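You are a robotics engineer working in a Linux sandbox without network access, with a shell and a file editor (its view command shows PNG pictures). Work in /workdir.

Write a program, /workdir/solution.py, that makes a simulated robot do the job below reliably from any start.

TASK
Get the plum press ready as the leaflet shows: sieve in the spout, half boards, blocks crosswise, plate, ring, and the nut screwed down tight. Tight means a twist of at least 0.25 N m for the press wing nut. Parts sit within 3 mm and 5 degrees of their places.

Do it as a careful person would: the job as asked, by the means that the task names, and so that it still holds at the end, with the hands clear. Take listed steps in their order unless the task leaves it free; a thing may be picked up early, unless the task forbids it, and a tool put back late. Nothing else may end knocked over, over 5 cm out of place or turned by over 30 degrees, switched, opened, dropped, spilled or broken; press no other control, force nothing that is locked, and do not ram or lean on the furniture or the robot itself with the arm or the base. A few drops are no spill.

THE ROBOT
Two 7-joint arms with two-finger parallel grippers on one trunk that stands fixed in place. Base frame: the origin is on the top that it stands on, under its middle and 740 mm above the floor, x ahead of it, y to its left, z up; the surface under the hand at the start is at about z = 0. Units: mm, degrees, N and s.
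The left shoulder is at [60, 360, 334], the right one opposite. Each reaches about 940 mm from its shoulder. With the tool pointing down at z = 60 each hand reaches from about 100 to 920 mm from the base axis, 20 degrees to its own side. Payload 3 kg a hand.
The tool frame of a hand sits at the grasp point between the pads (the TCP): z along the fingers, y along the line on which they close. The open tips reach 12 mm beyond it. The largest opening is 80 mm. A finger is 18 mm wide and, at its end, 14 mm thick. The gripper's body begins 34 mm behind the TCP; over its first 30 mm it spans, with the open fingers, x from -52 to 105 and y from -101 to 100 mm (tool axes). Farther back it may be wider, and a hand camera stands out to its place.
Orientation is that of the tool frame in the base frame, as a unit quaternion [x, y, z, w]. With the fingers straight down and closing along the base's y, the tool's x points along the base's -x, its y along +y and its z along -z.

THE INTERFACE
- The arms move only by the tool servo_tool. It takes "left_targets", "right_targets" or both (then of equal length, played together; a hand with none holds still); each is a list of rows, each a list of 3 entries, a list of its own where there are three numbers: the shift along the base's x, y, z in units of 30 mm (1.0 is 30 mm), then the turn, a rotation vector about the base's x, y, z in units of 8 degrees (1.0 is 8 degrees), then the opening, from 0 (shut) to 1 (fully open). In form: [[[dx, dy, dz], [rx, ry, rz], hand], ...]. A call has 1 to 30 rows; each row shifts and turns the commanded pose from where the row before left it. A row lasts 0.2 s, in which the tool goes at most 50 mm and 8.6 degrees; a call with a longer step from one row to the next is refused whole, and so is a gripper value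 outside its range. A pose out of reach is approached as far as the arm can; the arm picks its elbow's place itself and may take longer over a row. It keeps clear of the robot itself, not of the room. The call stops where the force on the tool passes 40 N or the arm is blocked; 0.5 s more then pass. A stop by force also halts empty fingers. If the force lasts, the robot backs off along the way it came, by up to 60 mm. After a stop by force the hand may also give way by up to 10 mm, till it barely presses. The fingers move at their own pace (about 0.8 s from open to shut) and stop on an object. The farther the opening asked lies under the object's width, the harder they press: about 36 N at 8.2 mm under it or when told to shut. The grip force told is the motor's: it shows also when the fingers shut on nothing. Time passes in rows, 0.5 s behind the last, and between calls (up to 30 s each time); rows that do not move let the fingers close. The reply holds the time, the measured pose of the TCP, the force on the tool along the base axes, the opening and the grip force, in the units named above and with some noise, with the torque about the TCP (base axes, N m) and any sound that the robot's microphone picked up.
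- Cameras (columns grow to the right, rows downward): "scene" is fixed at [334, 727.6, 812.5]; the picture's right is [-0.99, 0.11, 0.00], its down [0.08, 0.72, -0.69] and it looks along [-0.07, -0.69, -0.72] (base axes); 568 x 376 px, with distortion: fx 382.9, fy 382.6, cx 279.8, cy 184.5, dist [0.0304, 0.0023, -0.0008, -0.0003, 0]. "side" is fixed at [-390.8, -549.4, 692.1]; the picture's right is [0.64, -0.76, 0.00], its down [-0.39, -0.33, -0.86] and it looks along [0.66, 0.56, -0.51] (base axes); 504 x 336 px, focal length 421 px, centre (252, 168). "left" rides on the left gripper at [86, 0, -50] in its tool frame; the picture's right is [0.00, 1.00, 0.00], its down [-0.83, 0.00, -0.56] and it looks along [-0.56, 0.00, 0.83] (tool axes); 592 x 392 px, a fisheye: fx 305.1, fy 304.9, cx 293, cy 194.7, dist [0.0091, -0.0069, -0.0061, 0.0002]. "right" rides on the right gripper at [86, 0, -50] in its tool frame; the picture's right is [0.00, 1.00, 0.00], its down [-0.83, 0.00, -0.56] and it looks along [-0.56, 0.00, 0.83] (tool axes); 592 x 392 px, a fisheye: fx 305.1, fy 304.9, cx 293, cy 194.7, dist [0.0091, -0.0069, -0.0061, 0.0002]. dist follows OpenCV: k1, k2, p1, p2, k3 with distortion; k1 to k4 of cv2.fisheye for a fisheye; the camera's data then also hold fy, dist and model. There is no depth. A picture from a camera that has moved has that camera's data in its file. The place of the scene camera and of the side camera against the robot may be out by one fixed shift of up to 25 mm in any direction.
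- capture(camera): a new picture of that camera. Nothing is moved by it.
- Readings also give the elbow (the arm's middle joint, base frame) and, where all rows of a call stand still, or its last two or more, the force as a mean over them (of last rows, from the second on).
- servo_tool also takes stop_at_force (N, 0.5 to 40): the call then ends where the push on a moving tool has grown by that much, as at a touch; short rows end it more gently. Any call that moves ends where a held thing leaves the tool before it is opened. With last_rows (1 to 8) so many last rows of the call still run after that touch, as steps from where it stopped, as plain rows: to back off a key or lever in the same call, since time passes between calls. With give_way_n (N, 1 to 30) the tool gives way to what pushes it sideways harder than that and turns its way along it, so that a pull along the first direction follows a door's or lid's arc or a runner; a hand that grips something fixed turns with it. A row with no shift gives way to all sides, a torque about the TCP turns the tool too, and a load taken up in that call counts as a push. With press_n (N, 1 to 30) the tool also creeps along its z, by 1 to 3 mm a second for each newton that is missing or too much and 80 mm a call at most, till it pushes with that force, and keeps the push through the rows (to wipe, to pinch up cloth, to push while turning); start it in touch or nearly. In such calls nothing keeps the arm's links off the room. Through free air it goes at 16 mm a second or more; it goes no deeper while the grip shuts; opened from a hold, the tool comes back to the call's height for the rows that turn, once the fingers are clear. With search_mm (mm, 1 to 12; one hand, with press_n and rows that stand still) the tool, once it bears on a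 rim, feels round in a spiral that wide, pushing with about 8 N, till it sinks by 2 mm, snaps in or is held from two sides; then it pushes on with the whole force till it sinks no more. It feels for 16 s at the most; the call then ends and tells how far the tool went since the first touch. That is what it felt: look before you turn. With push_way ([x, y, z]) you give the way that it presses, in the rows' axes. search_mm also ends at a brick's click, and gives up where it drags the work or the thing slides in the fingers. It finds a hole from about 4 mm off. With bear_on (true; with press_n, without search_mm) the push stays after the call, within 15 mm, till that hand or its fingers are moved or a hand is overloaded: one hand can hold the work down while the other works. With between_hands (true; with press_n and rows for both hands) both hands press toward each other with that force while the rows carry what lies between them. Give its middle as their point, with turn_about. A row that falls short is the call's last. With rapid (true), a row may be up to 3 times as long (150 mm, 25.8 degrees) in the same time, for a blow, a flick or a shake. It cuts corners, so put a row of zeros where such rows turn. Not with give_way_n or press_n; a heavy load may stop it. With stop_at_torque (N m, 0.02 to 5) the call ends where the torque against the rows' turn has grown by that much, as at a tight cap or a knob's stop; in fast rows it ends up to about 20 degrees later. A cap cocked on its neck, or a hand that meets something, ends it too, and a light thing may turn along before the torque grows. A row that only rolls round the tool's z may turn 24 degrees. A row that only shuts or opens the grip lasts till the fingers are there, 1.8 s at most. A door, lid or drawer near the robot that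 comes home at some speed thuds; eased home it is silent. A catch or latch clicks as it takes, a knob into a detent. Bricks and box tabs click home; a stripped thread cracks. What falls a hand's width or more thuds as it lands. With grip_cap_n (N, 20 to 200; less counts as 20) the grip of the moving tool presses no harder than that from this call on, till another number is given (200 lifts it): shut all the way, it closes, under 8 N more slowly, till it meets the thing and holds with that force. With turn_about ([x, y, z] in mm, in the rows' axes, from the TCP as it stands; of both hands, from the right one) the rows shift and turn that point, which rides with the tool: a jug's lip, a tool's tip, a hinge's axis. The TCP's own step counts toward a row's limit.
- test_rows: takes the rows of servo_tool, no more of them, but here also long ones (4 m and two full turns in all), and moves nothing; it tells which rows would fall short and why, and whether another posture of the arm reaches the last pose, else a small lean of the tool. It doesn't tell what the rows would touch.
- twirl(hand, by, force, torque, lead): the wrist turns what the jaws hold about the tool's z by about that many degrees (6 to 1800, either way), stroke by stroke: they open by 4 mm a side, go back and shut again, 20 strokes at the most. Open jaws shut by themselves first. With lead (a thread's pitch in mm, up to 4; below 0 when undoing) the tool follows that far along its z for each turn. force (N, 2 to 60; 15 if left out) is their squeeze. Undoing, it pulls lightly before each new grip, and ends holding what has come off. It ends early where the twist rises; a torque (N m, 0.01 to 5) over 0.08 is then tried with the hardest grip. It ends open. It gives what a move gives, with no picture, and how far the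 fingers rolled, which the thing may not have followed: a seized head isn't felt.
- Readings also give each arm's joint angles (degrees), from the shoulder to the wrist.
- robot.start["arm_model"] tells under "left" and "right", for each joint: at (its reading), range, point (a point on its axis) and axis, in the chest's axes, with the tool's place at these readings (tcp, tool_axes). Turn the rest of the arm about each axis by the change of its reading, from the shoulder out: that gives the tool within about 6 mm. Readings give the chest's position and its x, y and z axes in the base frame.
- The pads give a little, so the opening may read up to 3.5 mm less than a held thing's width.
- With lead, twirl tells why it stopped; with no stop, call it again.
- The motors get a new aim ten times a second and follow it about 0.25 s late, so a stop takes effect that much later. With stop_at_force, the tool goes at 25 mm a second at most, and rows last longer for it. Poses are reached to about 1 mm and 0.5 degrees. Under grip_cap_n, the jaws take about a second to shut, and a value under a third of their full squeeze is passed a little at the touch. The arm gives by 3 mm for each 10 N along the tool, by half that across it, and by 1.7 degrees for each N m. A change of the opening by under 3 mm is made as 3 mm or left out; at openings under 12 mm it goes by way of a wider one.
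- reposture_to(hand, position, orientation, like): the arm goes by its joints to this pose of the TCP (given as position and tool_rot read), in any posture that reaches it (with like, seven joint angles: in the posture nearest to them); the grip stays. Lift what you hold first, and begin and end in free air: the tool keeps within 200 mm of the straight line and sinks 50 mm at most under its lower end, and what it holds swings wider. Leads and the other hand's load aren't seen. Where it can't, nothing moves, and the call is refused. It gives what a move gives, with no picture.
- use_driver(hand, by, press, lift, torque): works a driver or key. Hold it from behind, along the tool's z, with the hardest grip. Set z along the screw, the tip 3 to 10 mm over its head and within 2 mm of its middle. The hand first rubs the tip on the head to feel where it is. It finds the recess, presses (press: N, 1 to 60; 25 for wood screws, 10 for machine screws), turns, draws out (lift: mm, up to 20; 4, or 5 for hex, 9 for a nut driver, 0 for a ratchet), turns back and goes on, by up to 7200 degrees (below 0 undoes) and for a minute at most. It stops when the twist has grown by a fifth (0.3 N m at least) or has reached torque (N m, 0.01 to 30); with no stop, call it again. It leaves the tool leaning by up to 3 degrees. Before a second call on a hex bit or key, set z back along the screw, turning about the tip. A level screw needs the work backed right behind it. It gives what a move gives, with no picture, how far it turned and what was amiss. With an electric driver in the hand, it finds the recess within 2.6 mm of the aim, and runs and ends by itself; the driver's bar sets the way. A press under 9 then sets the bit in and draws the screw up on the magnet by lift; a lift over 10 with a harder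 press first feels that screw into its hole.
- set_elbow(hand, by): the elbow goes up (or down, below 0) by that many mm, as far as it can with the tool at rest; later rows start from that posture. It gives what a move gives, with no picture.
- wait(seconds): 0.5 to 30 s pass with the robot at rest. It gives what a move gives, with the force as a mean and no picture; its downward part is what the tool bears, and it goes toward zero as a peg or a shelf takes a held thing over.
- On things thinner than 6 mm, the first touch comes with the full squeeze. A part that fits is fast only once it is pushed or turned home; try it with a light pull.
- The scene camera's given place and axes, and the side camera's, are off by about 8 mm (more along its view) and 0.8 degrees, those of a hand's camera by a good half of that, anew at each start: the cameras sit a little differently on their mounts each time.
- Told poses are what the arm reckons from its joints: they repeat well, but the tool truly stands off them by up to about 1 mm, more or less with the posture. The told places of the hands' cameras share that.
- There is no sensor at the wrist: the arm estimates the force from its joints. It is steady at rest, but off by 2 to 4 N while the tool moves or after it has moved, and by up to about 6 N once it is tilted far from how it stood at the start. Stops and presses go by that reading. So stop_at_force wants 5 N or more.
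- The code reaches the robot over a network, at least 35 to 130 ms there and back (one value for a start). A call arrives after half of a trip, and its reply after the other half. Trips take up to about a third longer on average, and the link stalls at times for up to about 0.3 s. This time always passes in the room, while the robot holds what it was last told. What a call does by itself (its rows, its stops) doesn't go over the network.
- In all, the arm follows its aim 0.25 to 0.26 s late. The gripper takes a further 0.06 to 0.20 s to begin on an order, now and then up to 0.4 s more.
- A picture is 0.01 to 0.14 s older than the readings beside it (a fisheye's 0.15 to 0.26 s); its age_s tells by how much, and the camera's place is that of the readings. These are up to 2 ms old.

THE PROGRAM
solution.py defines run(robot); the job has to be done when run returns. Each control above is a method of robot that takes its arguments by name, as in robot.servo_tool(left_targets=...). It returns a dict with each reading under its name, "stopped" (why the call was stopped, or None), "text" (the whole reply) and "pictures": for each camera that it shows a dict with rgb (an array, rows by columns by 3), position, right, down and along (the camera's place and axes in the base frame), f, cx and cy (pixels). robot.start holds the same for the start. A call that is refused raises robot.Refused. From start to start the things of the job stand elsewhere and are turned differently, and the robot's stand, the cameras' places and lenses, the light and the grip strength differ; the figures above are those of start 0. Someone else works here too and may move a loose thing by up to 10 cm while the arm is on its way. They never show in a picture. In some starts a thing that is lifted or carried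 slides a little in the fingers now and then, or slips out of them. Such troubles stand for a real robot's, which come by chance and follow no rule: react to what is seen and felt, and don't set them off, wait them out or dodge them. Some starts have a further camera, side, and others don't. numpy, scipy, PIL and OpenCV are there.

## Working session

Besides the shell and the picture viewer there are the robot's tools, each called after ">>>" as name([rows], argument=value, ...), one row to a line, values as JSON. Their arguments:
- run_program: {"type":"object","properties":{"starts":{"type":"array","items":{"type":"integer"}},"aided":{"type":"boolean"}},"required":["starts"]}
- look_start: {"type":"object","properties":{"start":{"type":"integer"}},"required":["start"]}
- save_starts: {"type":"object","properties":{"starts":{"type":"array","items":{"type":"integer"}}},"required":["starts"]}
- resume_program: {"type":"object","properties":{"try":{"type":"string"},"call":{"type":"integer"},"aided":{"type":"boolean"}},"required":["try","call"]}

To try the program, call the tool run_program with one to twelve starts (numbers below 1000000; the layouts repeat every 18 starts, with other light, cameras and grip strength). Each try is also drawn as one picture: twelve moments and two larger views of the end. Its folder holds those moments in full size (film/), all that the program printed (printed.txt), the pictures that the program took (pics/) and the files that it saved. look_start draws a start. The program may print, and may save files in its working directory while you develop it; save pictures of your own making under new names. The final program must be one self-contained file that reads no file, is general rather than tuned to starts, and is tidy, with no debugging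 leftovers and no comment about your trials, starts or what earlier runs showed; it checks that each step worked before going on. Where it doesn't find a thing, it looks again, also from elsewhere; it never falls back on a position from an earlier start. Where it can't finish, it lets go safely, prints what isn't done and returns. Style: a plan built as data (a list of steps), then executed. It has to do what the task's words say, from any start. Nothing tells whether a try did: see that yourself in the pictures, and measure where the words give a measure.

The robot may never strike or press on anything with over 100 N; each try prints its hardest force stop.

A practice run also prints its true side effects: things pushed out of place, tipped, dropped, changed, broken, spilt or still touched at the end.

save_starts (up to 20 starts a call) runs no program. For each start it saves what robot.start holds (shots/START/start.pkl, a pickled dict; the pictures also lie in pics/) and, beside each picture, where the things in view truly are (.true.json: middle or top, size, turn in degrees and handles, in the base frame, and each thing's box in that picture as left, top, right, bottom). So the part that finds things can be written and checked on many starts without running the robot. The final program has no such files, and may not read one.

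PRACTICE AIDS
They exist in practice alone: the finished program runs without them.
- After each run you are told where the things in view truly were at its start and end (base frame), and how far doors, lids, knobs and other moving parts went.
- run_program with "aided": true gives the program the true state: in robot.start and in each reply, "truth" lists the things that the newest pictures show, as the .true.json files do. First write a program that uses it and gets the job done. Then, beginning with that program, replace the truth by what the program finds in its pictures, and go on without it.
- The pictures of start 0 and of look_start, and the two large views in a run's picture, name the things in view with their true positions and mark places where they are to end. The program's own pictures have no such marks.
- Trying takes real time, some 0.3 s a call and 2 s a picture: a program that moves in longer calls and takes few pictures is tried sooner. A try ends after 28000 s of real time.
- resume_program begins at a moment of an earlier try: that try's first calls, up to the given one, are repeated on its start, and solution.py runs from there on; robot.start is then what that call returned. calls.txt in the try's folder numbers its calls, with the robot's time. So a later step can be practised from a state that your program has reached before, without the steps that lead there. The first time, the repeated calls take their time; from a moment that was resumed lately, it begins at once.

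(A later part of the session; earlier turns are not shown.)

```bash
cd /workdir && cat src/d_motion.py src/e_holds.py
```

```text
# ---------------------------------------------------------------- the arms

ROW_MM, ROW_DEGREES, FULL_OPENING = 30.0, 8.0, 80.0
BASE_SPACE, SHOULDER_SPACE = 103.0, 145.0  # how near a hand may come to an arm's upright axis and to its shoulder


class Setback(Exception):
    """Something did not go as planned, and has to be looked at again."""


class NoWay(Setback):
    """A move was not begun, as no clear way was found for it."""


class Hopeless(Setback):
    """Another attempt would not help."""


def clearance(balls, bodies):
    """For each set of balls (x, y, z, radius), the least gap to the bodies."""
    flat = balls.reshape(-1, 4)
    gaps = np.full(len(flat), FAR)
    for body in bodies:
        size = norm(body.shape.high - body.shape.low) / 2
        near = np.flatnonzero(norm(flat[:, :3] - body.middle) - flat[:, 3] < size + FAR)
        gaps[near] = np.minimum(gaps[near], body.distance(flat[near, :3], flat[near, 3]))
    return gaps.reshape(balls.shape[:2]).min(1)


def carried(poses, balls):
    points = put(poses, balls[..., :3])
    return np.concatenate([points, np.broadcast_to(balls[..., 3:], (*points.shape[:2], 1))], 2)


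def above(tool, height):
    """The tool, or a stack of them, drawn back upward in the plane of its fingers."""
    jaws = tool[..., :3, 1]
    return pose(height * unit(UP - jaws * jaws[..., 2:])) @ tool


def behind(tool, distance):
    return tool @ pose((0, 0, -distance))


class Linkage:
    """The kinematics of one arm, for many postures at once."""

    def __init__(self, start, name):
        model = start["arm_model"][name]
        chest = pose(start["chest position"])
        chest[:3, :3] = np.transpose(start["chest axes"])
        self.at = np.array(model["at"])
        self.low, self.high = np.transpose(model["range"])
        self.points = put(chest, np.array(model["point"]))
        self.axes = unit(np.array(model["axis"]) @ chest[:3, :3].T)
        self.tcp = put(chest, np.array(model["tcp"]))
        self.tool_axes = chest[:3, :3] @ np.transpose(model["tool_axes"])

    def forward(self, joints):
        turn, shift = np.tile(np.eye(3), (len(joints), 1, 1)), 0
        points, axes = [], []
        for point, axis, angle in zip(self.points, self.axes, np.radians(joints - self.at).T):
            points.append(turn @ point + shift)
            axes.append(turn @ axis)
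            turn = turn @ Rotation.from_rotvec(angle[:, None] * axis).as_matrix()
            shift = points[-1] - turn @ point
        return turn @ self.tcp + shift, turn @ self.tool_axes, np.stack(points, 1), np.stack(axes, 1)

    def solve(self, poses, joints):
        """Joint angles near the given ones for each pose, and by how much they miss it."""
        for _ in range(25):
            tcp, turn, points, axes = self.forward(joints)
            miss = np.c_[(poses[:, :3, 3] - tcp) / 300,
                         Rotation.from_matrix(poses[:, :3, :3] @ turn.transpose(0, 2, 1)).as_rotvec()]
            slopes = np.concatenate([np.cross(axes, tcp[:, None] - points) / 300, axes], 2)
            for _ in range(2):
                damped = slopes.transpose(0, 2, 1) @ slopes + 1e-3 * np.eye(6)
                step = (slopes @ np.linalg.solve(damped, miss[..., None]))[..., 0]
                slopes = slopes * ~(((joints <= self.low) & (step < 0)) | ((joints >= self.high) & (step > 0)))[..., None]
            step /= np.maximum(1, np.abs(step).max(1, keepdims=True) / 0.35)
            joints = np.clip(joints + np.degrees(step), self.low, self.high)
        return joints, 300 * norm(miss)

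    def balls(self, joints):
        """The wrist and the forearm as balls."""
        _, _, points, axes = self.forward(joints)
        wrist, elbow, pitch = points[:, 4], points[:, 3], axes[:, 5]
        centres = [wrist + share * (elbow - wrist) for share in (0, 0.2, 0.4, 0.7)]
        centres += [wrist + 70 * pitch, wrist - 70 * pitch]
        return np.concatenate([np.stack(centres, 1), np.full((len(joints), len(centres), 1), 66.0)], 2)


class Arm:
    """One arm with its hand and camera.  Both arms share the `readings`, and the `doubts`:
    the spots that have to be looked at again."""

    def __init__(self, robot, name, readings, doubts):
        self.robot, self.name, self.readings, self.doubts = robot, name, readings, doubts
        self.side = 1 if name == "left" else -1
        self.linkage = Linkage(robot.start, name)
        self.shoulder = self.linkage.points[0]
        self.mount = np.eye(4)
        self.asked = FULL_OPENING
        self.dice = np.random.default_rng(0)
        self.load = None  # the part held, with its pose in the tool frame
        self.load_width, self.tries = 0.0, 0
        self.aside = True  # whether it is out of the other arm's way

    def reading(self, name):
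        return np.array(self.readings[f"{self.name}_{name}"])

    @property
    def pose(self):
        frame = pose(self.reading("position"))
        frame[:3, :3] = Rotation.from_quat(self.reading("tool_rot")).as_matrix()
        return frame

    @property
    def width(self):
        return float(self.reading("width"))

    @property
    def held(self):
        """The load where it is now."""
        return self.load.at(self.pose @ self.load.pose)

    @property
    def bodies(self):
        return [Body(hand(round(self.width)), self.pose)] + ([self.held] if self.load else [])

    def note(self, reply):
        """Takes in the robot's reply, and tells why the call was stopped, if it was."""
        self.readings.update(reply)
        if self.load and self.width < max(self.load_width - 6, self.load_width / 2):
            part, self.load = self.held, None
            self.doubts.append(part.middle)
            raise Setback(f"the {part.kind.name} slipped out of the hand")
        return reply["stopped"]

    def look(self):
        self.note(self.robot.wait(seconds=0.5))
        return View(self.robot.capture(camera=self.name)["pictures"][self.name], self.mount, self.width)

    # Paths run straight in polar terms: radius, bearing and height from the shoulder, then the
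    # hand's heading against that bearing, its tilt and its roll.

    def polar(self, frames):
        offset = frames[..., :3, 3] - self.shoulder
        yaw, tilt, roll = Rotation.from_matrix(frames[..., :3, :3] @ DOWN[:3, :3]).as_euler("ZYX", degrees=True).T
        heading = wrap(yaw - bearing(offset), -45 * self.side)
        return np.stack([norm(offset[..., :2]), bearing(offset), frames[..., 2, 3], heading, tilt, roll], -1)

    def from_polar(self, terms):
        radius, azimuth, z, heading, tilt, roll = np.transpose(terms)
        outward = pose(self.shoulder * [1, 1, 0], azimuth) @ pose(np.c_[radius, 0 * z, z], heading, tilt, roll)
        return outward @ DOWN

    def path(self, corners, step=16.0):
        terms = [corners[0]]
        for a, b in zip(corners, corners[1:]):
            length = norm((b - a) * [1, np.radians(max(a[0], b[0])), 1, 2, 3, 3])
            terms += list(np.linspace(a, b, int(np.ceil(length / step)) + 1)[1:])
        return self.from_polar(terms)

    def judge(self, poses, opening, bodies, load=None):
        """For each pose of the hand, the gap to the bodies and how awkward it is (inf: out of reach)."""
        poses = np.asarray(poses)
        terms = self.polar(poses)
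        seeds = np.tile([0.0, 15, 0, 125, 0, 50, 0], (len(poses), 1))
        seeds[:, [0, 2, 6]] = self.side * terms[:, [1, 1, 3]] * [-0.5, -0.45, 0.9]
        joints, miss = self.linkage.solve(poses, seeds)
        balls = carried(poses, hand_balls(opening))
        gap = np.minimum(clearance(balls, bodies), clearance(self.linkage.balls(joints), bodies))
        if load:
            gap = np.minimum(gap, clearance(carried(poses @ load.pose, load.shape.outline), bodies))
        offsets = balls[..., :3] - self.shoulder * np.array([[1, 1, 1], [1, -1, 1]])[:, None, None]
        own = (np.minimum(norm(offsets[..., :2]) - BASE_SPACE, norm(offsets) - SHOULDER_SPACE) - balls[..., 3]).min((0, 2))
        low = (balls[..., 2] - balls[..., 3] - 3 * (HAND_BALLS[:, 2] < -10)).min(1)
        spare = np.minimum(joints - self.linkage.low, self.linkage.high - joints).min(1)
        strain = (2 * ramp(spare, 15, 0) + 3 * ramp(joints[:, 5], 30, 0) + 2 * ramp(own, 20, 0)
                  + (terms[:, 3] / 120) ** 2 + 3 * ramp(np.abs(terms[:, 3]), 100, 140) + (terms[:, 0] / 600) ** 2)
        return gap, np.where((miss < 1) & (own > 0) & (low > 0.5) & (spare > 0.5), strain, np.inf)

    def rows(self, poses):
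        rows = []
        for a, b in zip(poses, poses[1:]):
            shift, turn = between(a, b)
            rows.append([list(shift / ROW_MM), list(turn / ROW_DEGREES), self.asked / FULL_OPENING])
        return rows

    def reaches(self, poses, last):
        """Asks the robot whether the hand can go from where it is through these poses."""
        chosen = np.unique(np.linspace(0, len(poses) - 1, 29).round().astype(int))
        rows = self.rows([self.pose, *poses[chosen], last])
        return "fall short" not in self.robot.test_rows(**{f"{self.name}_targets": rows})["text"]

    def play(self, rows, **options):
        for first in range(0, len(rows), 30):
            stopped = self.note(self.robot.servo_tool(**{f"{self.name}_targets": rows[first:first + 30]}, **options))
            if stopped:
                return stopped
        return None

    def slide(self, goal, step=10.0, **options):
        """A short, straight move.  Tells why it was stopped, if it was."""
        shift, turn = between(self.pose, goal)
        count = int(max(norm(shift) / step, 3 * norm(turn) / step)) + 1
        row = [list(shift / count / ROW_MM), list(turn / count / ROW_DEGREES), self.asked / FULL_OPENING]
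        return self.play([row] * count, **options)

    def feel_to(self, goal, step):
        """Moves toward the goal till something is met, and tells how far short it stays.
        After a stop it yields a little to the side; the stop counts once it repeats at the same place."""
        short, unloaded = np.inf, self.reading("wrist_force")
        for _ in range(6):
            stopped = self.slide(goal, step, stop_at_force=7)
            before, short = short, norm(between(self.pose, goal)[0])
            if not stopped or short < 2.5 or short > before - 1.5:
                break
            goal = shifted(goal, *np.clip(0.12 * (self.reading("wrist_force") - unloaded)[:2], -0.8, 0.8))
        return short

    def screw(self, angle, step, **options):
        """Turns the hand clockwise about the upright."""
        count = round(abs(angle) / step)
        row = [[0, 0, 0], [0, 0, -angle / count / ROW_DEGREES], self.asked / FULL_OPENING]
        return self.play([row] * count, **options)

    def set_jaws(self, opening):
        if opening != self.asked:
            self.asked = min(float(opening), FULL_OPENING)
            self.play(self.rows([self.pose] * 3))

    def catch(self, part, hold, width):
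        """Shuts the jaws on the part, and tells whether they hold it."""
        self.set_jaws(0)
        if max(width - 7, width / 2) < self.width < width + 2:
            self.load, self.load_width, self.tries = part.at(inv(hold)), self.width, 0
        return self.load is not None

    def routes(self, start, goal, opening, bodies):
        """The clear ways from one pose to another, best first, each with its gaps.
        Plain arches are tried first, then arches that swerve at both ends."""
        a, b = self.polar(start), self.polar(goal)
        levels = sorted({max(a[2], b[2], level) for level in (0, 130, 230, 340, 400)})

        def arch(first, last, z):
            return [a, first, *[np.r_[end[:2], max(z, end[2]), end[3:]] for end in (first, last)], last, b]

        def swerve(end):
            change = self.dice.normal(size=6) * [45, 7, 30, 20, 8, 0] + [15, 0, 50, -0.15 * end[3], 0, 0]
            return end + change * self.dice.random()

        ways, roomy = [], False
        options = [[a, b]] + [arch(a, b, z) for z in levels]
        for _ in range(5):
            for corners in options:
                poses = self.path(corners)
                gap, strain = self.judge(poses, opening, bodies, self.load)
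                least = np.min([np.where(norm((poses - poses[end])[:, :3, 3]) < 130, bound, FAR)
                                for end, bound in ((0, gap[0] - 1), (-1, max(gap[-1] - 1, 0)))], 0)
                if np.all(gap > np.minimum(least, 5)) and np.isfinite(strain[1:]).all():
                    ways.append(((1 + 0.3 * strain[1:] + 8 * ramp(gap[1:], 30, 0) ** 2).sum(), poses, gap))
                    roomy |= np.all(gap > np.minimum(least, 15))
            if roomy:
                break
            options = [arch(swerve(a), swerve(b), self.dice.choice(levels)) for _ in range(12)]
        return [way[1:] for way in sorted(ways, key=lambda way: way[0])]

    def travel(self, goal, bodies, opening=None, then=None):
        """Goes to the goal by a clear way, the slower the nearer it passes to things, and has the
        jaws at `opening` there.  The pose `then` has to be in reach from the goal."""
        opening = self.asked if opening is None else opening
        narrow = min(self.asked, opening)
        for poses, gap in self.routes(self.pose, goal, self.width if self.load else narrow, bodies)[:4]:
            if self.reaches(poses, goal if then is None else then):
                break
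        else:
            raise NoWay(f"the {self.name} arm has no clear way")
        moves = [between(a, b) for a, b in zip(poses, poses[1:])]
        paces = np.clip(0.7 * np.minimum(gap[:-1], gap[1:]), 7, 40)
        times = np.cumsum([0] + [max(norm(shift) / pace, norm(turn) / min(8, pace / 3), 1e-6)
                                 for (shift, turn), pace in zip(moves, paces)])
        ticks = np.linspace(0, times[-1], int(times[-1]) + 2)
        timed = np.transpose([np.interp(ticks, times, column) for column in self.polar(poses).T])
        self.aside = False
        self.set_jaws(narrow)
        stopped = self.play(self.rows(self.from_polar(timed)))
        shift, turn = between(self.pose, goal)
        if stopped or norm(shift) > 8 or norm(turn) > 4:
            raise Setback(f"the {self.name} arm was held up: {stopped}")
        self.set_jaws(opening)


# ---------------------------------------------------------------- holds
# A hold is a pose of the tool in the frame of a part.  Holds come in sets: poses, widths and costs.

HOVER = 45.0  # height over a grasp from which the hand looks at it
ROOM_TO_TAKE, ROOM_TO_LEAVE = 13.0, 7.0  # how much wider than the part the jaws open
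DETOUR = 14.0  # the cost of setting a part down to take it anew
STAND_OFF = 60.0  # how far apart the hands wait before and after a handover


@dataclass
class Grasp:
    arm: Arm
    part: Part
    hold: np.ndarray
    width: float
    cost: float

    def tool(self, height=0.0):
        return above(self.part.pose @ self.hold, height)


def turns(kind):
    """The turns that leave a part looking the same."""
    return [pose(yaw=yaw) for yaw in range(0, 360, kind.period or 15)]


def fingers_at(spot, heading, tilt, roll=0):
    """The pose of a hand that has the lowest edge of its fingers at the spot;
    with a roll, the lowest corner of its wide open fingers."""
    corner = np.stack(np.broadcast_arrays(-9 * np.sign(tilt), -(FULL_OPENING / 2 + 14) * np.sign(roll), 12), -1)
    return pose(spot, heading, tilt, roll) @ DOWN @ pose(-corner)


def as_set(shape, rows):
    """The set of those holds that keep the part away from the lens."""
    holds, widths, costs = map(np.array, zip(*rows))
    keep = shape.distance((holds @ CAMERA)[:, :3, 3]) > 25
    return holds[keep], widths[keep], costs[keep]


@lru_cache(maxsize=None)
def planned_holds(kind):
    """The holds in which a part is put in its place."""
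    return as_set(kind.shape, [
        (spin @ pose(grip.spot, heading) @ fingers_at((along, 0, 0), 0, tilt), grip.width, abs(tilt) / 50 + (along / 25) ** 2)
        for grip in kind.grips
        for heading, along, tilt, spin in product(grip.headings, grip.alongs, grip.tilts, turns(kind))])


def leaves(part, tools, openings):
    """The least gap to the part and to the table as the open hand rises from each of these poses."""
    stages = [carried(above(tools, height), hand_balls(openings)) for height in (0, 8, 16, 30)]
    return np.min([(stages[0][..., 2] - stages[0][..., 3]).min(1), *[clearance(balls, [part]) for balls in stages]], 0)


def sets_down(part, holds, widths):
    """Whether the part can be stood upright on the table in each of these holds."""
    return (holds[:, 2, 2] < -0.4) & (leaves(part.at(pose()), holds, widths + ROOM_TO_LEAVE) > -0.5)


def pinches(part, dice, count=60000):
    """Makeshift holds from above on a part that lies anyhow: the jaws close along one of its axes,
    or a little more level than that, and both pads bear on it well within their edges."""
    skin = put(part.pose, part.shape.skin)
    axes = np.array([sign * axis for spin in turns(part.kind) for axis in (part.pose @ spin)[:3, :3].T for sign in (1, -1)])
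    jaws = dice.choice(axes[np.abs(axes[:, 2]) < 0.65], count)
    slope = np.degrees(np.arcsin(jaws[:, 2]))
    askew = np.sign(slope) * np.minimum(np.abs(slope), dice.choice([0, 7, 14], count))
    tools = pose(dice.choice(skin, count) + dice.normal(0, 4, (count, 3)), bearing(jaws) - 90, 0, slope - askew)

    def pinch(tool, skew):
        x, y, z = put(inv(tool), skin).T
        inward = np.minimum(9 - np.abs(x), 9.5 - np.abs(z - 2.5))
        pad, core = y[inward > 0], y[inward > 3]
        if not core.size or not max(np.ptp(pad) - 0.7, 5) < np.ptp(core) < FULL_OPENING - ROOM_TO_TAKE:
            return None
        tool = tool @ pose((0, (pad.min() + pad.max()) / 2, 0))
        if put(tool, hand_balls(np.ptp(pad) + ROOM_TO_TAKE)[:, :3])[:, 2].min() < 1.5:
            return None
        borne = min(np.sum(pad < pad.min() + 1), np.sum(pad > pad.max() - 1))
        return inv(part.pose) @ tool, np.ptp(pad), 30 / (borne + 3) + abs(skew) / 7 + (np.hypot(x.mean(), z.mean()) / 25) ** 2

    rows = filter(None, map(pinch, tools @ pose(tilt=dice.uniform(-35, 55, count)) @ DOWN, askew))
    holds, widths, costs = as_set(part.shape, islice(rows, 400))
    keep = leaves(part, part.pose @ holds, widths + ROOM_TO_TAKE) > 1.5
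    return holds[keep], widths[keep], (costs + DETOUR * (2 - sets_down(part, holds, widths)))[keep]


def takeovers(load, width):
    """The planned holds in which a second hand can take the load from the first, best first."""
    holds, widths, costs = planned_holds(load.kind)
    giver = [Body(hand(round(width + room)), behind(inv(load.pose), back))
             for room, back in ((0, 0), (ROOM_TO_LEAVE + 1, 0), (ROOM_TO_LEAVE + 1, 20))]
    gaps = np.min([clearance(carried(behind(holds, back), hand_balls(widths + room)), giver)
                   for room, back in ((0, 0), (ROOM_TO_TAKE, 0), (ROOM_TO_TAKE, 20), (ROOM_TO_TAKE, 45))], 0)
    costs = costs + 40 / np.maximum(gaps, 1)
    best = [i for i in np.argsort(costs) if gaps[i] > 4][:16]
    return holds[best], widths[best], costs[best]


def leads_on(grasp):
    """Whether the part can be set down upright or handed over after this grasp."""
    return (sets_down(grasp.part, grasp.hold[None], grasp.width)[0]
            or len(takeovers(grasp.part.at(inv(grasp.hold)), grasp.width)[0]) > 2)


def touches_on(part, dice):
    """Many poses in which a finger of the open hand bears on the top of the part, and how askew each is."""
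    share, heading, tilt, roll = dice.uniform([-1, 0, -33, -42], [1, 360, 55, 42], (12000, 4)).T
    size, points = part.shape.high - part.shape.low, part.points
    spots = points.mean(0) + np.outer(share, part.pose[:3, size.argmax()] * (size.max() / 2 - 16))
    spots[:, 2] = [points[norm((points - spot)[:, :2]) < 19, 2].max(initial=0) for spot in spots]
    return fingers_at(spots, heading, tilt, roll), np.abs(np.abs(roll) - 10) / 30 + 2 * np.abs(share)


def cost_of(arm, tools, openings, bodies, distances, least, away=above):
    """How cramped and awkward it is to come to each pose from these distances (inf: it can't be done)."""
    tools = np.reshape(tools, (-1, 4, 4))
    openings = np.broadcast_to(openings, len(tools))
    costs = np.where(tools[:, 2, 2] < (-0.4 if away is above else 0.5), 0, np.inf)
    for distance, first in product(distances, range(0, len(tools), 500)):
        live = first + np.flatnonzero(np.isfinite(costs[first:first + 500]))
        if len(live):
            gap, strain = arm.judge(away(tools[live], distance), openings[live], bodies)
            cramp = np.where(gap > least, 8 * (least + 0.3) / (np.maximum(gap, least) + 0.3), np.inf)
            costs[live] += (strain + cramp) / (1 + 2 * (distance > 0))
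    return costs


def cheapest(costs, count):
    return [i for i in np.argsort(costs)[:count] if np.isfinite(costs[i])]


def gaps_on_way(part, shift, bodies):
    """The part's gaps to the bodies at even steps of a straight move."""
    poses = np.array([shifted(part.pose, *share * shift) for share in np.linspace(0, 1, 2 + int(norm(shift) / 10))])
    return clearance(carried(poses, part.shape.outline), bodies)


def error_of(part, goal):
    """How far the part is from the goal, in mm and in degrees."""
    off = inv(goal) @ part.pose
    lean = np.degrees(np.arccos(np.clip(off[2, 2], -1, 1)))
    period = part.kind.period
    spin = abs(wrap(bearing(off[:, 0]) * 360 / period) * period / 360) if period else 0
    return norm(put(off, part.shape.middle * (UP if period < 360 else 1)) - part.shape.middle), np.hypot(lean, spin)
```

```bash
cd /workdir && cat src/f_task.py | head -330
```

```text
# ---------------------------------------------------------------- the job

ABOVE = SPINDLE_TOP + 14
TWIST, PITCH = 0.5, 1.75  # N m to which the nut is tightened; mm it sinks in a turn
ATTEMPTS = 24


@dataclass(frozen=True)
class Step:
    """One step of the leaflet.  `at` and `yaw` are the part's place in the frame of the press;
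    on the way there, the hand halts and aims with the part's foot at each of the `halts`."""
    title: str
    action: str
    kind: str = ""
    at: tuple = (0, 0, 0)
    yaw: float = 0.0
    halts: tuple = ()

    @property
    def place(self):
        return pose(self.at, self.yaw)


class Job:
    def __init__(self, robot, plan):
        self.robot, self.plan = robot, plan
        self.done = {}  # the steps that are done, each with the part that it has put in place
        self.loose, self.doubts = [], []
        readings = dict(robot.start)
        self.arms = [Arm(robot, name, readings, self.doubts) for name in ("left", "right")]
        self.fixed = [Body(MAST, pose())] + [Body(ARM_FOOT, pose(arm.shoulder * [1, 1, 0])) for arm in self.arms]
        self.press = self.leaflet = None
        self.dice = np.random.default_rng(0)
        self.misses = 0  # the grasps that have failed in a row

    @property
    def todo(self):
        return [step for step in self.plan if step not in self.done]

    @property
    def placed(self):
        return [part for part in self.done.values() if part]

    @property
    def holders(self):
        return [arm for arm in self.arms if arm.load]

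    def other(self, arm):
        return self.arms[arm is self.arms[0]]

    def bodies(self, *without):
        known = [*self.fixed, self.press, self.leaflet, *self.loose, *self.placed]
        return [body for body in known if body and body not in without]

    def hiders(self, *without):
        return self.bodies(*without) + [arm.held for arm in self.holders]

    def spare(self, kind):
        return [part for part in self.loose if part.kind is kind]

    def missing(self):
        known = self.loose + self.placed + [arm.load for arm in self.holders]
        return [kind for kind in KINDS.values() if sum(part.kind is kind for part in known) < kind.count]

    def goal_of(self, kind):
        return self.press.pose @ next(step.place for step in self.todo if step.kind == kind.name)

    def on_press(self, point):
        return point[2] > 60 and norm((point - self.press.pose[:3, 3])[:2]) < 150

    def undo(self, part):
        """Counts a part as loose again, and with it all that was stacked on it."""
        if part in self.placed:
            for step, other in list(self.done.items()):
                if other is part or other and other.pose[2, 3] - 8 > part.pose[2, 3] > SPOUT_TOP:
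                    self.loose.append(self.done.pop(step))

    def forget(self, part):
        self.undo(part)
        self.loose.remove(part)

    def lose(self, part, why):
        self.forget(part)
        self.doubts.append(part.middle)
        return Setback(f"the {part.kind.name} {why}")

    # ---- moving

    def park(self, arm):
        if not arm.aside:
            y = self.press.pose[1, 3] + 540 * arm.side if self.press else arm.shoulder[1]
            arm.travel(pose((330, y, 400), tilt=20) @ DOWN, self.bodies() + self.other(arm).bodies)
            arm.aside = True

    def move(self, arm, goal, opening=None, then=None):
        """Moves one arm while the other keeps out of the way."""
        self.park(self.other(arm))
        arm.travel(goal, self.bodies() + self.other(arm).bodies, opening, then)

    def reach(self, arm, tool, opening=None, height=HOVER):
        """Brings the hand over a pose, if there is a way to it."""
        with suppress(NoWay):
            self.move(arm, above(tool, height), opening, tool)
            return True
        return False

    def look_at(self, arm, point, distance, yaw=0.0, tilt=34.0):
        camera = pose(point, yaw, tilt) @ DOWN @ pose(-CAMERA[:3, 3]) @ CAMERA @ pose((0, 0, -distance))
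        self.move(arm, camera @ inv(CAMERA))
        return arm.look()

    # ---- finding things

    def find_press(self, step):
        """Finds the press and the leaflet, and learns on the press how each camera sits on its hand."""
        views = []
        for x, y in ((330, 280), (450, 200), (300, 450)):
            for arm in self.arms:
                self.other(arm).aside = True
                views.append(self.look_at(arm, (x, y * arm.side, 0), 480))
            self.press = find_press(views, self.fixed)
            if self.press:
                break
        else:
            raise Setback("the press is not to be seen")
        self.arms[0].aside = False
        for arm in self.arms[::-1]:
            middle = put(self.press.pose, RIM * UP)
            ahead = bearing(middle - arm.shoulder)
            close = [self.look_at(arm, middle, distance, ahead + arm.side * heading, tilt) for heading, tilt, distance
                     in ((70, 34, 260), (70, 10, 330), (-70, 34, 260), (-70, 5, 270))]
            settle(close, self.press, [10, 10, 0, 0, 0, 3], 24, calibrate=True)
            guesses = [self.press.pose @ pose(yaw=yaw) for yaw in range(-12, 13, 2)]
            best_of(close, self.press, guesses, [2, 2, 0, 0, 0, 1], 0, about=self.press.pose)
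            close.append(self.look_at(arm, (middle[0] + 10, middle[1] + 240 * arm.side, 0), 440))
            if settle(close, self.press, [10, 10, 0, 0, 0, 3], 6, calibrate=True) < 0.55:
                raise Setback("what was found is not the press")
            views += close
        self.fixed.append(Body(WALLS, pose(self.press.pose[:3, 3])))
        self.leaflet = find_leaflet(views, self.bodies(self.leaflet))
        for view in (views[-6], views[-1]):
            self.take_stock(view)
        if self.missing():
            self.doubts.append(self.press.pose[:3, 3])

    def take_stock(self, view):
        """Adds the missing parts that stand upright on the table in this picture."""
        fits = {part: fit for kind in self.missing() for part, fit in find_parts(view, kind, self.hiders()).items()}
        for part in sorted(fits, key=fits.get, reverse=True):
            apart = (all(other.distance(part.points).min() > -3 for other in self.bodies())
                     and all(norm(other.middle - part.middle) > 20 for other in self.loose))
            if fits[part] > 0.7 and apart and part.kind in self.missing():
                self.loose.append(part)

    def find_strays(self, views, cloud):
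        while self.missing():
            found = [find_stray(views, cloud, kind, self.bodies(), self.dice) for kind in self.missing()]
            part, score = max(found, key=lambda stray: stray[1])
            if score < 15:
                break
            self.loose.append(part)

    def verify(self, views):
        """Checks the known parts that these pictures show well.  Tells whether one of them is gone."""
        gone = False
        for part in sorted(self.loose + self.placed, key=lambda part: -part.middle[2]):
            if exposure(views, part, self.bodies(part)) > 0.5:
                seen = part.at(part.pose)
                if settle(views, seen, part.doubt(3, 3, not part.flat), 4, self.bodies(part)) < 0.7 * part.kind.sharp:
                    self.forget(part)
                    gone = True
                    continue
                if any(other is part and not self.in_place(seen, step, views) for step, other in self.done.items()):
                    self.undo(part)
                part.pose = seen.pose
        return gone

    def view_cross(self, spot):
        """Five pictures straight down on a spot, a little apart from each other."""
        cross = [(0, 0), (50, 0), (0, 50), (-50, 0), (0, -50)]
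        options = []
        for arm, z, yaw in product(self.arms, (320, 380, 440), range(0, 360, 30)):
            tools = np.array([pose((*spot[:2], z), yaw) @ pose((x + 35, y, 0), tilt=34) @ DOWN @ pose(-CAMERA[:3, 3])
                              for x, y in cross])
            gap, strain = arm.judge(tools, FULL_OPENING, self.bodies())
            if gap.min() > 35 and np.isfinite(strain).all():
                options.append((strain.max() + z / 60 + arm.aside + self.dice.random(), arm, tools))
        for _, arm, tools in sorted(options, key=lambda option: option[0])[:6]:
            with suppress(NoWay):
                return [self.move(arm, tool, FULL_OPENING) or arm.look() for tool in tools]
        return []

    def inspect(self, spot):
        """Finds out anew how things lie round a spot."""
        if views := self.view_cross(spot):
            cloud = edge_cloud(views)
            self.find_strays(views, cloud)
            if self.verify(views):
                self.find_strays(views, cloud)
            self.take_stock(views[0])

    def hunt(self, kind):
        """Inspects the spots in doubt, then the table farther and farther from them till no part is missing.
        For want of a part of this kind it goes over the table twice."""
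        middle = last = self.press.pose[:3, 3]
        for arm in self.arms:
            if arm.pose[2, 3] < ABOVE + 30:
                arm.slide(shifted(arm.pose, z=40))
        while self.doubts:
            last = self.doubts[-1]
            distance = norm((last - middle)[:2])
            if distance > 90:
                self.inspect(last)
            if distance < 90 + 1.2 * min(last[2], 130):
                self.inspect(middle)
            self.doubts.pop()
        spots = [middle + (x, y, 0) for x, y in product((-190, 0, 190, 370), range(-570, 400, 190))]
        for again, spot in product((0, 1), sorted(spots, key=lambda spot: norm((spot - last)[:2]))):
            if not self.missing() or again and self.spare(kind):
                return
            self.inspect(spot + again * self.dice.uniform(-70, 70, 3))
        if not self.spare(kind):
            raise Hopeless(f"no {kind.name} is to be found")

    def press_in(self, views):
        """The press as it stands in these pictures, which cancels the arm's own errors."""
        press = Body(PRESS, self.press.pose)
        guesses = [shifted(press.pose, *shift) for shift in sorted(product((0, 2.5, -2.5), repeat=2), key=norm)]
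        fit = best_of(views, press, guesses, [2, 2, 1, 0, 0, 0.5], 6, self.hiders(self.press), enough=0.75)
        return press.pose if fit > 0.68 else self.press.pose

    def in_place(self, part, step, views):
        distance, angle = error_of(part, self.press_in(views) @ step.place)
        return distance < 2.5 and angle < 4.2

    def see_load(self, arm):
        """Finds how the part lies between the fingers, and gives the picture."""
        load = arm.load
        slips = sorted(product(range(-18, 19, 6), (0,), (-6, 0, 6), (0,), range(-45, 46, 9), (0,)), key=norm)
        slips += [(0, 0, 0, roll, 0, 0) for roll in (7, -7, 14, -14)]
        for _ in range(2):
            view, part = arm.look(), arm.held
            guesses = [arm.pose @ twist(slip) @ load.pose for slip in slips]
            if best_of([view], part, guesses, [6, 1, 6, 2, 10, 2], 18, about=arm.pose, enough=load.kind.sharp) > 0.88 * load.kind.sharp:
                load.pose = inv(arm.pose) @ part.pose
                return view
            arm.slide(shifted(arm.pose, z=40))
        self.put_down(arm)
        raise Setback(f"the {load.kind.name} was not to be seen in the hand")

    # ---- taking a part

    def grasps(self, parts, bodies, planned=True, room=ROOM_TO_TAKE):
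        """Grasps on these parts, best first; those that can also put the part in its place lead.
        For grasps other than the planned ones, the parts have to lie alike."""
        kind, grasps = parts[0].kind, []
        goal, spins = self.goal_of(kind), len(turns(kind))
        holds, widths, hold_costs = planned_holds(kind) if planned else pinches(parts[0], self.dice)
        others = {part: [body for body in bodies if body is not part] for part in parts}
        parts = [part for part in parts if gaps_on_way(part, HOVER * UP, others[part])[1:].min() > -1.5]
        for arm in self.arms:
            costs = hold_costs + 0.5 * arm.aside + 3 * self.misses * self.dice.random(len(holds))
            if planned:
                placing = cost_of(arm, goal @ holds, widths + ROOM_TO_LEAVE, self.bodies(*self.loose), (0, 30, 70), 0.8)
                costs += np.minimum(placing.reshape(-1, spins).min(1).repeat(spins), DETOUR)
            for part in parts:
                total = costs + 2 * (arm.side * (part.middle[1] - goal[1, 3]) < 0) + cost_of(
                    arm, part.pose @ holds, widths + room, others[part], (0, HOVER / 2, HOVER), room / 2 - 3)
                grasps += [Grasp(arm, part, holds[i], widths[i], total[i]) for i in cheapest(total, 5 if planned else 12)]
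        return sorted(grasps, key=lambda grasp: grasp.cost)

    def approach(self, parts, room):
        """Brings a hand over one of the parts, and gives the grasp that it is ready for."""
        def options():
            yield from self.grasps(parts, self.bodies(), True, room)[:30]
            for part in parts:
                yield from filter(leads_on, self.grasps([part], self.bodies(), False, room))

        return next((grasp for grasp in options() if self.reach(grasp.arm, grasp.tool(), grasp.width + room)), None)

    def confirm(self, arm, part):
        """Looks whether the part under the hand lies as it was thought to."""
        expected, kind = part.points, part.kind
        guesses = [part.rolled(angle) for angle in kind.rolls]
        if best_of([arm.look()], part, guesses, part.doubt(6, 6, not part.flat), 15, self.hiders(part),
                   enough=kind.sharp) < 0.88 * kind.sharp:
            raise self.lose(part, "is not where it was")
        if norm(part.points - expected).max() > 4.5:
            raise Setback(f"the {kind.name} has shifted")

    def drags(self, part):
        """Ways to draw a part into the open under a fingertip: arm, touch and shift."""
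        others = self.bodies(part)
        shifts = [np.r_[way, 0] for length in (35, 70, 105, 140) for way in arc(length, 0, 360, 17)[:-1]]
        ends = {part.at(shifted(part.pose, *shift)): shift for shift in shifts
                if (gaps := gaps_on_way(part, shift, others)).min() > min(gaps[0] - 0.5, 4) and gaps[-1] > 8}
        if not ends or not (grasps := self.grasps(list(ends), others, part.upright)):
            return
        touches, leans = touches_on(part, self.dice)
        starts = {arm: leans + cost_of(arm, touches, FULL_OPENING, others, (-2, HOVER), 3.5) for arm in self.arms}
        for end in dict.fromkeys(g.part for g in sorted(grasps, key=lambda g: g.cost + norm(ends[g.part]) / 25)):
            for arm in sorted(self.arms, key=lambda arm: starts[arm].min()):
                best = np.argsort(starts[arm])[:80]
                costs = starts[arm][best] + sum(
                    cost_of(arm, shifted(touches[best], *share * ends[end]), FULL_OPENING, others, (-2,), 3.5) / 5
                    for share in np.linspace(0.2, 1, 5))
                if np.isfinite(costs).any():
                    yield arm, touches[best[costs.argmin()]], ends[end]

    def draw_out(self, parts):
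        for part in (part for part in parts if part.middle[2] < 30):
            for arm, touch, shift in islice(self.drags(part), 8):
                if self.reach(arm, touch, FULL_OPENING):
                    self.confirm(arm, part)
                    arm.slide(above(touch, 8))
                    arm.slide(above(touch, -8), 2, stop_at_force=6)
                    start = arm.pose
                    arm.slide(shifted(start, *shift), 5, press_n=8, push_way=[0, 0, -1], stop_at_force=15)
                    part.pose = shifted(part.pose, *between(start, arm.pose)[0][:2])
                    arm.slide(above(arm.pose, HOVER))
                    raise Setback(f"the {part.kind.name} had to be drawn into the open")

    def take(self, parts):
        grasp = self.approach(parts, ROOM_TO_TAKE) or self.draw_out(parts) or self.approach(parts, ROOM_TO_LEAVE + 1)
        if not grasp:
            raise self.lose(parts[0], "can't be got at")
        arm, part, opening = grasp.arm, grasp.part, grasp.arm.asked
        self.confirm(arm, part)
        arm.slide(grasp.tool(30))
        if arm.feel_to(grasp.tool(), 5) > 3 or not arm.catch(part, grasp.hold, grasp.width):
```

```bash
cd /workdir && cat src/f_task.py | tail -n +331
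```

```text
            self.misses += 1
            arm.set_jaws(opening)
            arm.slide(grasp.tool(HOVER))
            raise self.lose(part, "was not caught")
        self.misses = 0
        self.loose.remove(part)
        if self.on_press(part.middle):
            self.doubts.append(self.press.pose[:3, 3])
            arm.slide(shifted(arm.pose, z=max(HOVER, ABOVE - part.points[:, 2].min())), 6)
        else:
            arm.slide(shifted(arm.pose, z=HOVER))
        self.see_load(arm)

    # ---- getting a better hold

    def let_go(self, arm, room=ROOM_TO_LEAVE + 1):
        part, arm.load = arm.held, None
        self.loose.append(part)
        arm.set_jaws(arm.width + room)
        arm.slide(shifted(arm.pose, z=HOVER), 8)
        return part

    def free_spots(self, arm):
        """A few roomy spots on the table at a handy distance from the arm."""
        x, y = np.meshgrid(np.arange(-170, 171, 20), np.arange(-420, 421, 20))
        spots = np.c_[x.ravel(), y.ravel(), np.zeros(x.size)] + self.press.pose[:3, 3]
        room = clearance(np.c_[spots + 15 * UP, np.full(x.size, 60)][:, None], self.bodies())
        costs = 100 / np.maximum(room, 0.1) + np.abs(norm((spots - arm.shoulder)[:, :2]) - 380) / 100
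        chosen = []
        for i in np.argsort(costs):
            if room[i] > 2 and len(chosen) < 5 and all(norm(spots[i] - spot) > 70 for spot in chosen):
                chosen.append(spots[i])
        return chosen

    def set_aside(self, arm):
        """Stands the part on the table where it can be taken in a way that suits its place, if that can be done."""
        load = arm.load
        if not sets_down(load, inv(load.pose)[None], arm.width)[0]:
            return False
        parts = [load.at(pose(spot, yaw)) for spot in self.free_spots(arm) for yaw in range(0, 360, 30)]
        costs = dict(zip(parts, cost_of(arm, [part.pose @ inv(load.pose) for part in parts],
                                        arm.width + ROOM_TO_LEAVE, self.bodies(), (0, HOVER), 5)))
        parts = [part for part in parts if np.isfinite(costs[part])]
        grasps = self.grasps(parts, self.bodies()) if parts else []
        for place in dict.fromkeys(g.part for g in sorted(grasps, key=lambda g: g.cost + costs[g.part])):
            if self.reach(arm, place.pose @ inv(load.pose)):
                break
        else:
            return False
        self.see_load(arm)
        tool = place.pose @ inv(load.pose)
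        arm.slide(shifted(tool, z=15))
        if arm.feel_to(shifted(tool, z=-1), 3) > 8:
            arm.slide(shifted(tool, z=HOVER))
            raise Setback(f"the {load.kind.name} met something above the table")
        self.let_go(arm)
        return True

    def put_down(self, arm):
        """Lowers the part onto a free spot however it is held, to be found anew there."""
        tools = [pose(spot + 14 * UP, yaw) @ DOWN for spot in self.free_spots(arm) for yaw in range(0, 360, 45)]
        for i in cheapest(cost_of(arm, tools, FULL_OPENING, self.bodies(), (0, 50, 100), 10), 12):
            if self.reach(arm, tools[i], height=100):
                arm.feel_to(tools[i], 3)
                part = self.let_go(arm, 2 * ROOM_TO_TAKE)
                self.forget(part)
                self.doubts.append(part.middle)
                return

    def meetings(self, giver, taker, count=8000):
        """Ways for the hands to meet, best first: the giver's pose, and the taker's hold with its width."""
        holds, widths, costs = takeovers(giver.load, giver.width)
        if not len(holds):
            return []
        x, y, z, *turn = self.dice.uniform([230, -380, 110, 0, -50, -110], [560, 380, 440, 360, 70, 110], (count, 6)).T
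        gives, chosen = pose(np.c_[x, y, z], *turn) @ DOWN, self.dice.choice(len(holds), count)
        takes = gives @ giver.load.pose @ holds[chosen]
        total = costs[chosen] + z / 100 + 4 * ramp(norm(np.c_[x, y] - self.press.pose[:2, 3]), 220, 140)
        total[np.abs(takes[:, 2, 0]) > 0.95] = np.inf
        for arm, tools in ((giver, gives), (taker, takes)):
            total[arm.side * tools[:, 1, 2] > 0.3] = np.inf
        for arm, tools in ((giver, gives), (taker, takes)):
            live = np.isfinite(total)
            total[live] += cost_of(arm, tools[live], FULL_OPENING, self.bodies(), (0, STAND_OFF), 30, behind)
        return [(gives[i], holds[chosen[i]], widths[chosen[i]]) for i in cheapest(total, 8)]

    def hand_over(self, giver):
        """Passes the part into one of its planned holds in the other hand, if that can be done."""
        taker, load = self.other(giver), giver.load
        for give, hold, width in self.meetings(giver, taker):
            with suppress(NoWay):
                self.move(giver, give, then=behind(give, STAND_OFF))
                expected = load.points
                self.see_load(giver)
                if norm(load.points - expected).max() > 3:
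                    raise Setback(f"the {load.kind.name} has slid in the fingers")
                tool = giver.held.pose @ hold
                taker.travel(behind(tool, STAND_OFF), self.bodies() + giver.bodies, width + ROOM_TO_TAKE, tool)
                break
        else:
            return False
        caught = taker.feel_to(tool, 4) < 3 and taker.catch(load, hold, width)
        empty = giver if caught else taker
        empty.load = None
        empty.set_jaws(empty.width + ROOM_TO_LEAVE + 1)
        empty.slide(behind(empty.pose, STAND_OFF), 6)
        self.see_load(self.other(empty))
        return True

    # ---- putting it in its place

    def deliver(self, arm, step):
        """Brings the held part to its place, if that can be done in this hold."""
        load, press = arm.load, self.press.pose
        places = [step.place @ spin for spin in turns(load.kind)]

        def aim(height):
            return press @ shifted(place, z=height - step.at[2]) @ inv(load.pose)

        costs = cost_of(arm, press @ places @ inv(load.pose), arm.width + ROOM_TO_LEAVE, self.bodies(), (0, 30, 70), 0)
        for place in [places[i] for i in cheapest(costs, 5)]:
            with suppress(NoWay):
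                self.move(arm, aim(step.halts[0]), then=aim(step.at[2]))
                break
        else:
            return False
        for height in step.halts:
            for attempt in range(4):
                if (attempt or height != step.halts[0]) and arm.feel_to(aim(height), 5) > 4:
                    arm.slide(shifted(arm.pose, z=20))
                    raise Setback(f"the {step.kind} met something on its way")
                press = self.press_in([self.see_load(arm)])
                if np.isinf(cost_of(arm, aim(step.at[2]), arm.width + ROOM_TO_LEAVE, self.bodies(), (0, 30), -1)):
                    raise Setback(f"the {step.kind} has slid in the fingers")
                shift, turn = between(arm.pose, aim(height))
                if norm(shift[:2]) < 0.8 and norm(turn) < 1.5:
                    break
        arm.slide(aim(step.halts[-1] - 2), 3)
        if arm.feel_to(aim(step.at[2] - 1), 2.5) > 3.5:
            arm.slide(aim(step.halts[-1]), 5)
            raise Setback(f"the {step.kind} did not go in")
        return True

    def fit_part(self, step):
        """Puts a part in its place.  What has fallen onto the press is taken off first."""
        kind = KINDS[step.kind]
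        if not self.holders:
            if self.doubts or not self.spare(kind):
                self.hunt(kind)
            if self.todo[0] is not step:
                raise Setback("an earlier step has to be done again")
            clutter = sorted((part for part in self.loose if self.on_press(part.middle)), key=lambda part: part.middle[2])
            self.take(clutter[-1:] or self.spare(kind))
        arm = self.holders[0]
        arm.tries += 1
        if arm.tries == 4:
            self.doubts.append(self.press.pose[:3, 3])
        if self.doubts or not self.deliver(arm, step):
            if arm.tries > 5 or not (self.set_aside(arm) or self.hand_over(arm)):
                self.put_down(arm)
            raise Setback("the part had to change its hold")
        part = self.let_go(arm)
        view = arm.look()
        if settle([view], part, part.doubt(3, 2.5), 10, self.hiders(part)) < 0.7 * kind.sharp:
            raise self.lose(part, "is not to be seen in its place")
        if not self.in_place(part, step, [view]):
            raise Setback(f"the {kind.name} lies off its place")
        return self.loose.pop()

    def see_nut(self, arm, nut):
        """Finds how far the nut is down the spindle and how its wings stand.  Gives the press's pose."""
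        view = arm.look()
        guesses = [shifted(nut.pose, z=z) @ pose(yaw=yaw)
                   for z in (0, -4, 4, -8, 8, -12) for yaw in (0, 15, -15, 30, -30, 45)]
        if best_of([view], nut, guesses, [2, 2, 4, 2, 2, 10], 10, self.hiders(nut), enough=nut.kind.sharp) < 0.45:
            raise Setback("the nut is not to be seen on the spindle")
        return self.press_in([view])

    def tighten(self, step):
        """Turns the nut by two wing tips, half a turn at a time, till it takes the full twist."""
        nut = self.placed[-1]
        hold, width, _ = (column[0] for column in planned_holds(nut.kind))
        opening = width + ROOM_TO_TAKE

        def upright(press, yaw):
            return pose((*press[:2, 3], nut.pose[2, 3]), bearing(nut.pose[:, 0]) + yaw) @ hold

        def strain(arm, yaw):
            stroke = np.array([upright(self.press.pose, yaw - turned) for turned in range(0, 220, 18)])
            unbroken = np.all(np.diff(arm.polar(stroke)[:, 3]) < 0)
            return cost_of(arm, stroke, opening, self.bodies(nut), (0,), 2).max() if unbroken else np.inf

        arm, yaw = min(product(self.arms, range(0, 360, 90)), key=lambda way: strain(*way) + way[0].aside)
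        self.move(arm, shifted(upright(self.press.pose, yaw), z=HOVER), opening)
        start = upright(self.see_nut(arm, nut), yaw)
        for _ in range(int(2 * (nut.pose[2, 3] - step.at[2]) / PITCH) + 4):
            if arm.feel_to(start, 5) > 3:
                arm.slide(shifted(arm.pose, z=HOVER))
                raise Setback("the fingers met something beside the nut")
            arm.set_jaws(0)
            caught = abs(arm.width - width) < 3
            ended = not caught or arm.screw(180, 7.5, stop_at_torque=TWIST)
            arm.set_jaws(opening)
            if ended:
                break
            arm.screw(-180, 22.5)
            start = shifted(start, z=-PITCH / 2)
        felt = caught and arm.note(self.robot.twirl(hand=arm.name, by=20, force=60, torque=TWIST, lead=PITCH))
        nut.pose, arm.asked = arm.pose @ inv(hold), arm.width
        arm.set_jaws(opening)
        arm.slide(shifted(arm.pose, z=HOVER))
        press = self.see_nut(arm, nut)
        if "torque asked" not in (felt or "") or (inv(press) @ nut.pose)[2, 3] > step.at[2] + 3:
            raise Setback("the nut is not yet down and tight")

    def clear(self, step):
        for arm in self.holders:
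            self.put_down(arm)
        for arm in self.arms:
            self.park(arm)


PLAN = [
    Step("find the press and its parts", "find_press"),
    Step("sieve in the spout", "fit_part", "sieve", (SPOUT, 0, SPOUT_TOP - 18), 0, (SPOUT_TOP + 14,)),
    *[Step(f"{which} half board", "fit_part", "board", (0, 0, PLUMS), yaw, (ABOVE, RIM + 10))
      for which, yaw in (("far", 0), ("near", 180))],
    *[Step(f"layer {layer + 1}, block {number + 1}", "fit_part", "block",
           (0, side, z) if yaw == 0 else (side, 0, z), yaw, (ABOVE, z + 22))
      for layer, (z, yaw) in enumerate(((178, 0), (195, 90), (212, 0)))
      for number, side in enumerate((-32, 32) if yaw == 0 else (32, -32))],
    Step("plate", "fit_part", "plate", (0, 0, 234), 0, (ABOVE,)),
    Step("ring", "fit_part", "ring", (0, 0, 255), 0, (ABOVE,)),
    Step("nut on the spindle", "fit_part", "nut", (0, 0, 274.3), 0, (ABOVE,)),
    Step("nut screwed down tight", "tighten", "nut", (0, 0, 264)),
    Step("hands clear", "clear"),
]


def run(robot):
    job, setbacks = Job(robot, PLAN), Counter()
    troubles = (Setback, robot.Refused, ValueError)
    while job.todo:
        step = job.todo[0]
        try:
            job.done[step] = getattr(job, step.action)(step)
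        except troubles as setback:
            print(f"{step.title}: {setback}")
            setbacks[step] += 1
            if setbacks[step] == ATTEMPTS or isinstance(setback, Hopeless):
                with suppress(*troubles):
                    job.clear(step)
                print("Not done:", "; ".join(step.title for step in job.todo))
                return
    print("The press is ready.")
```

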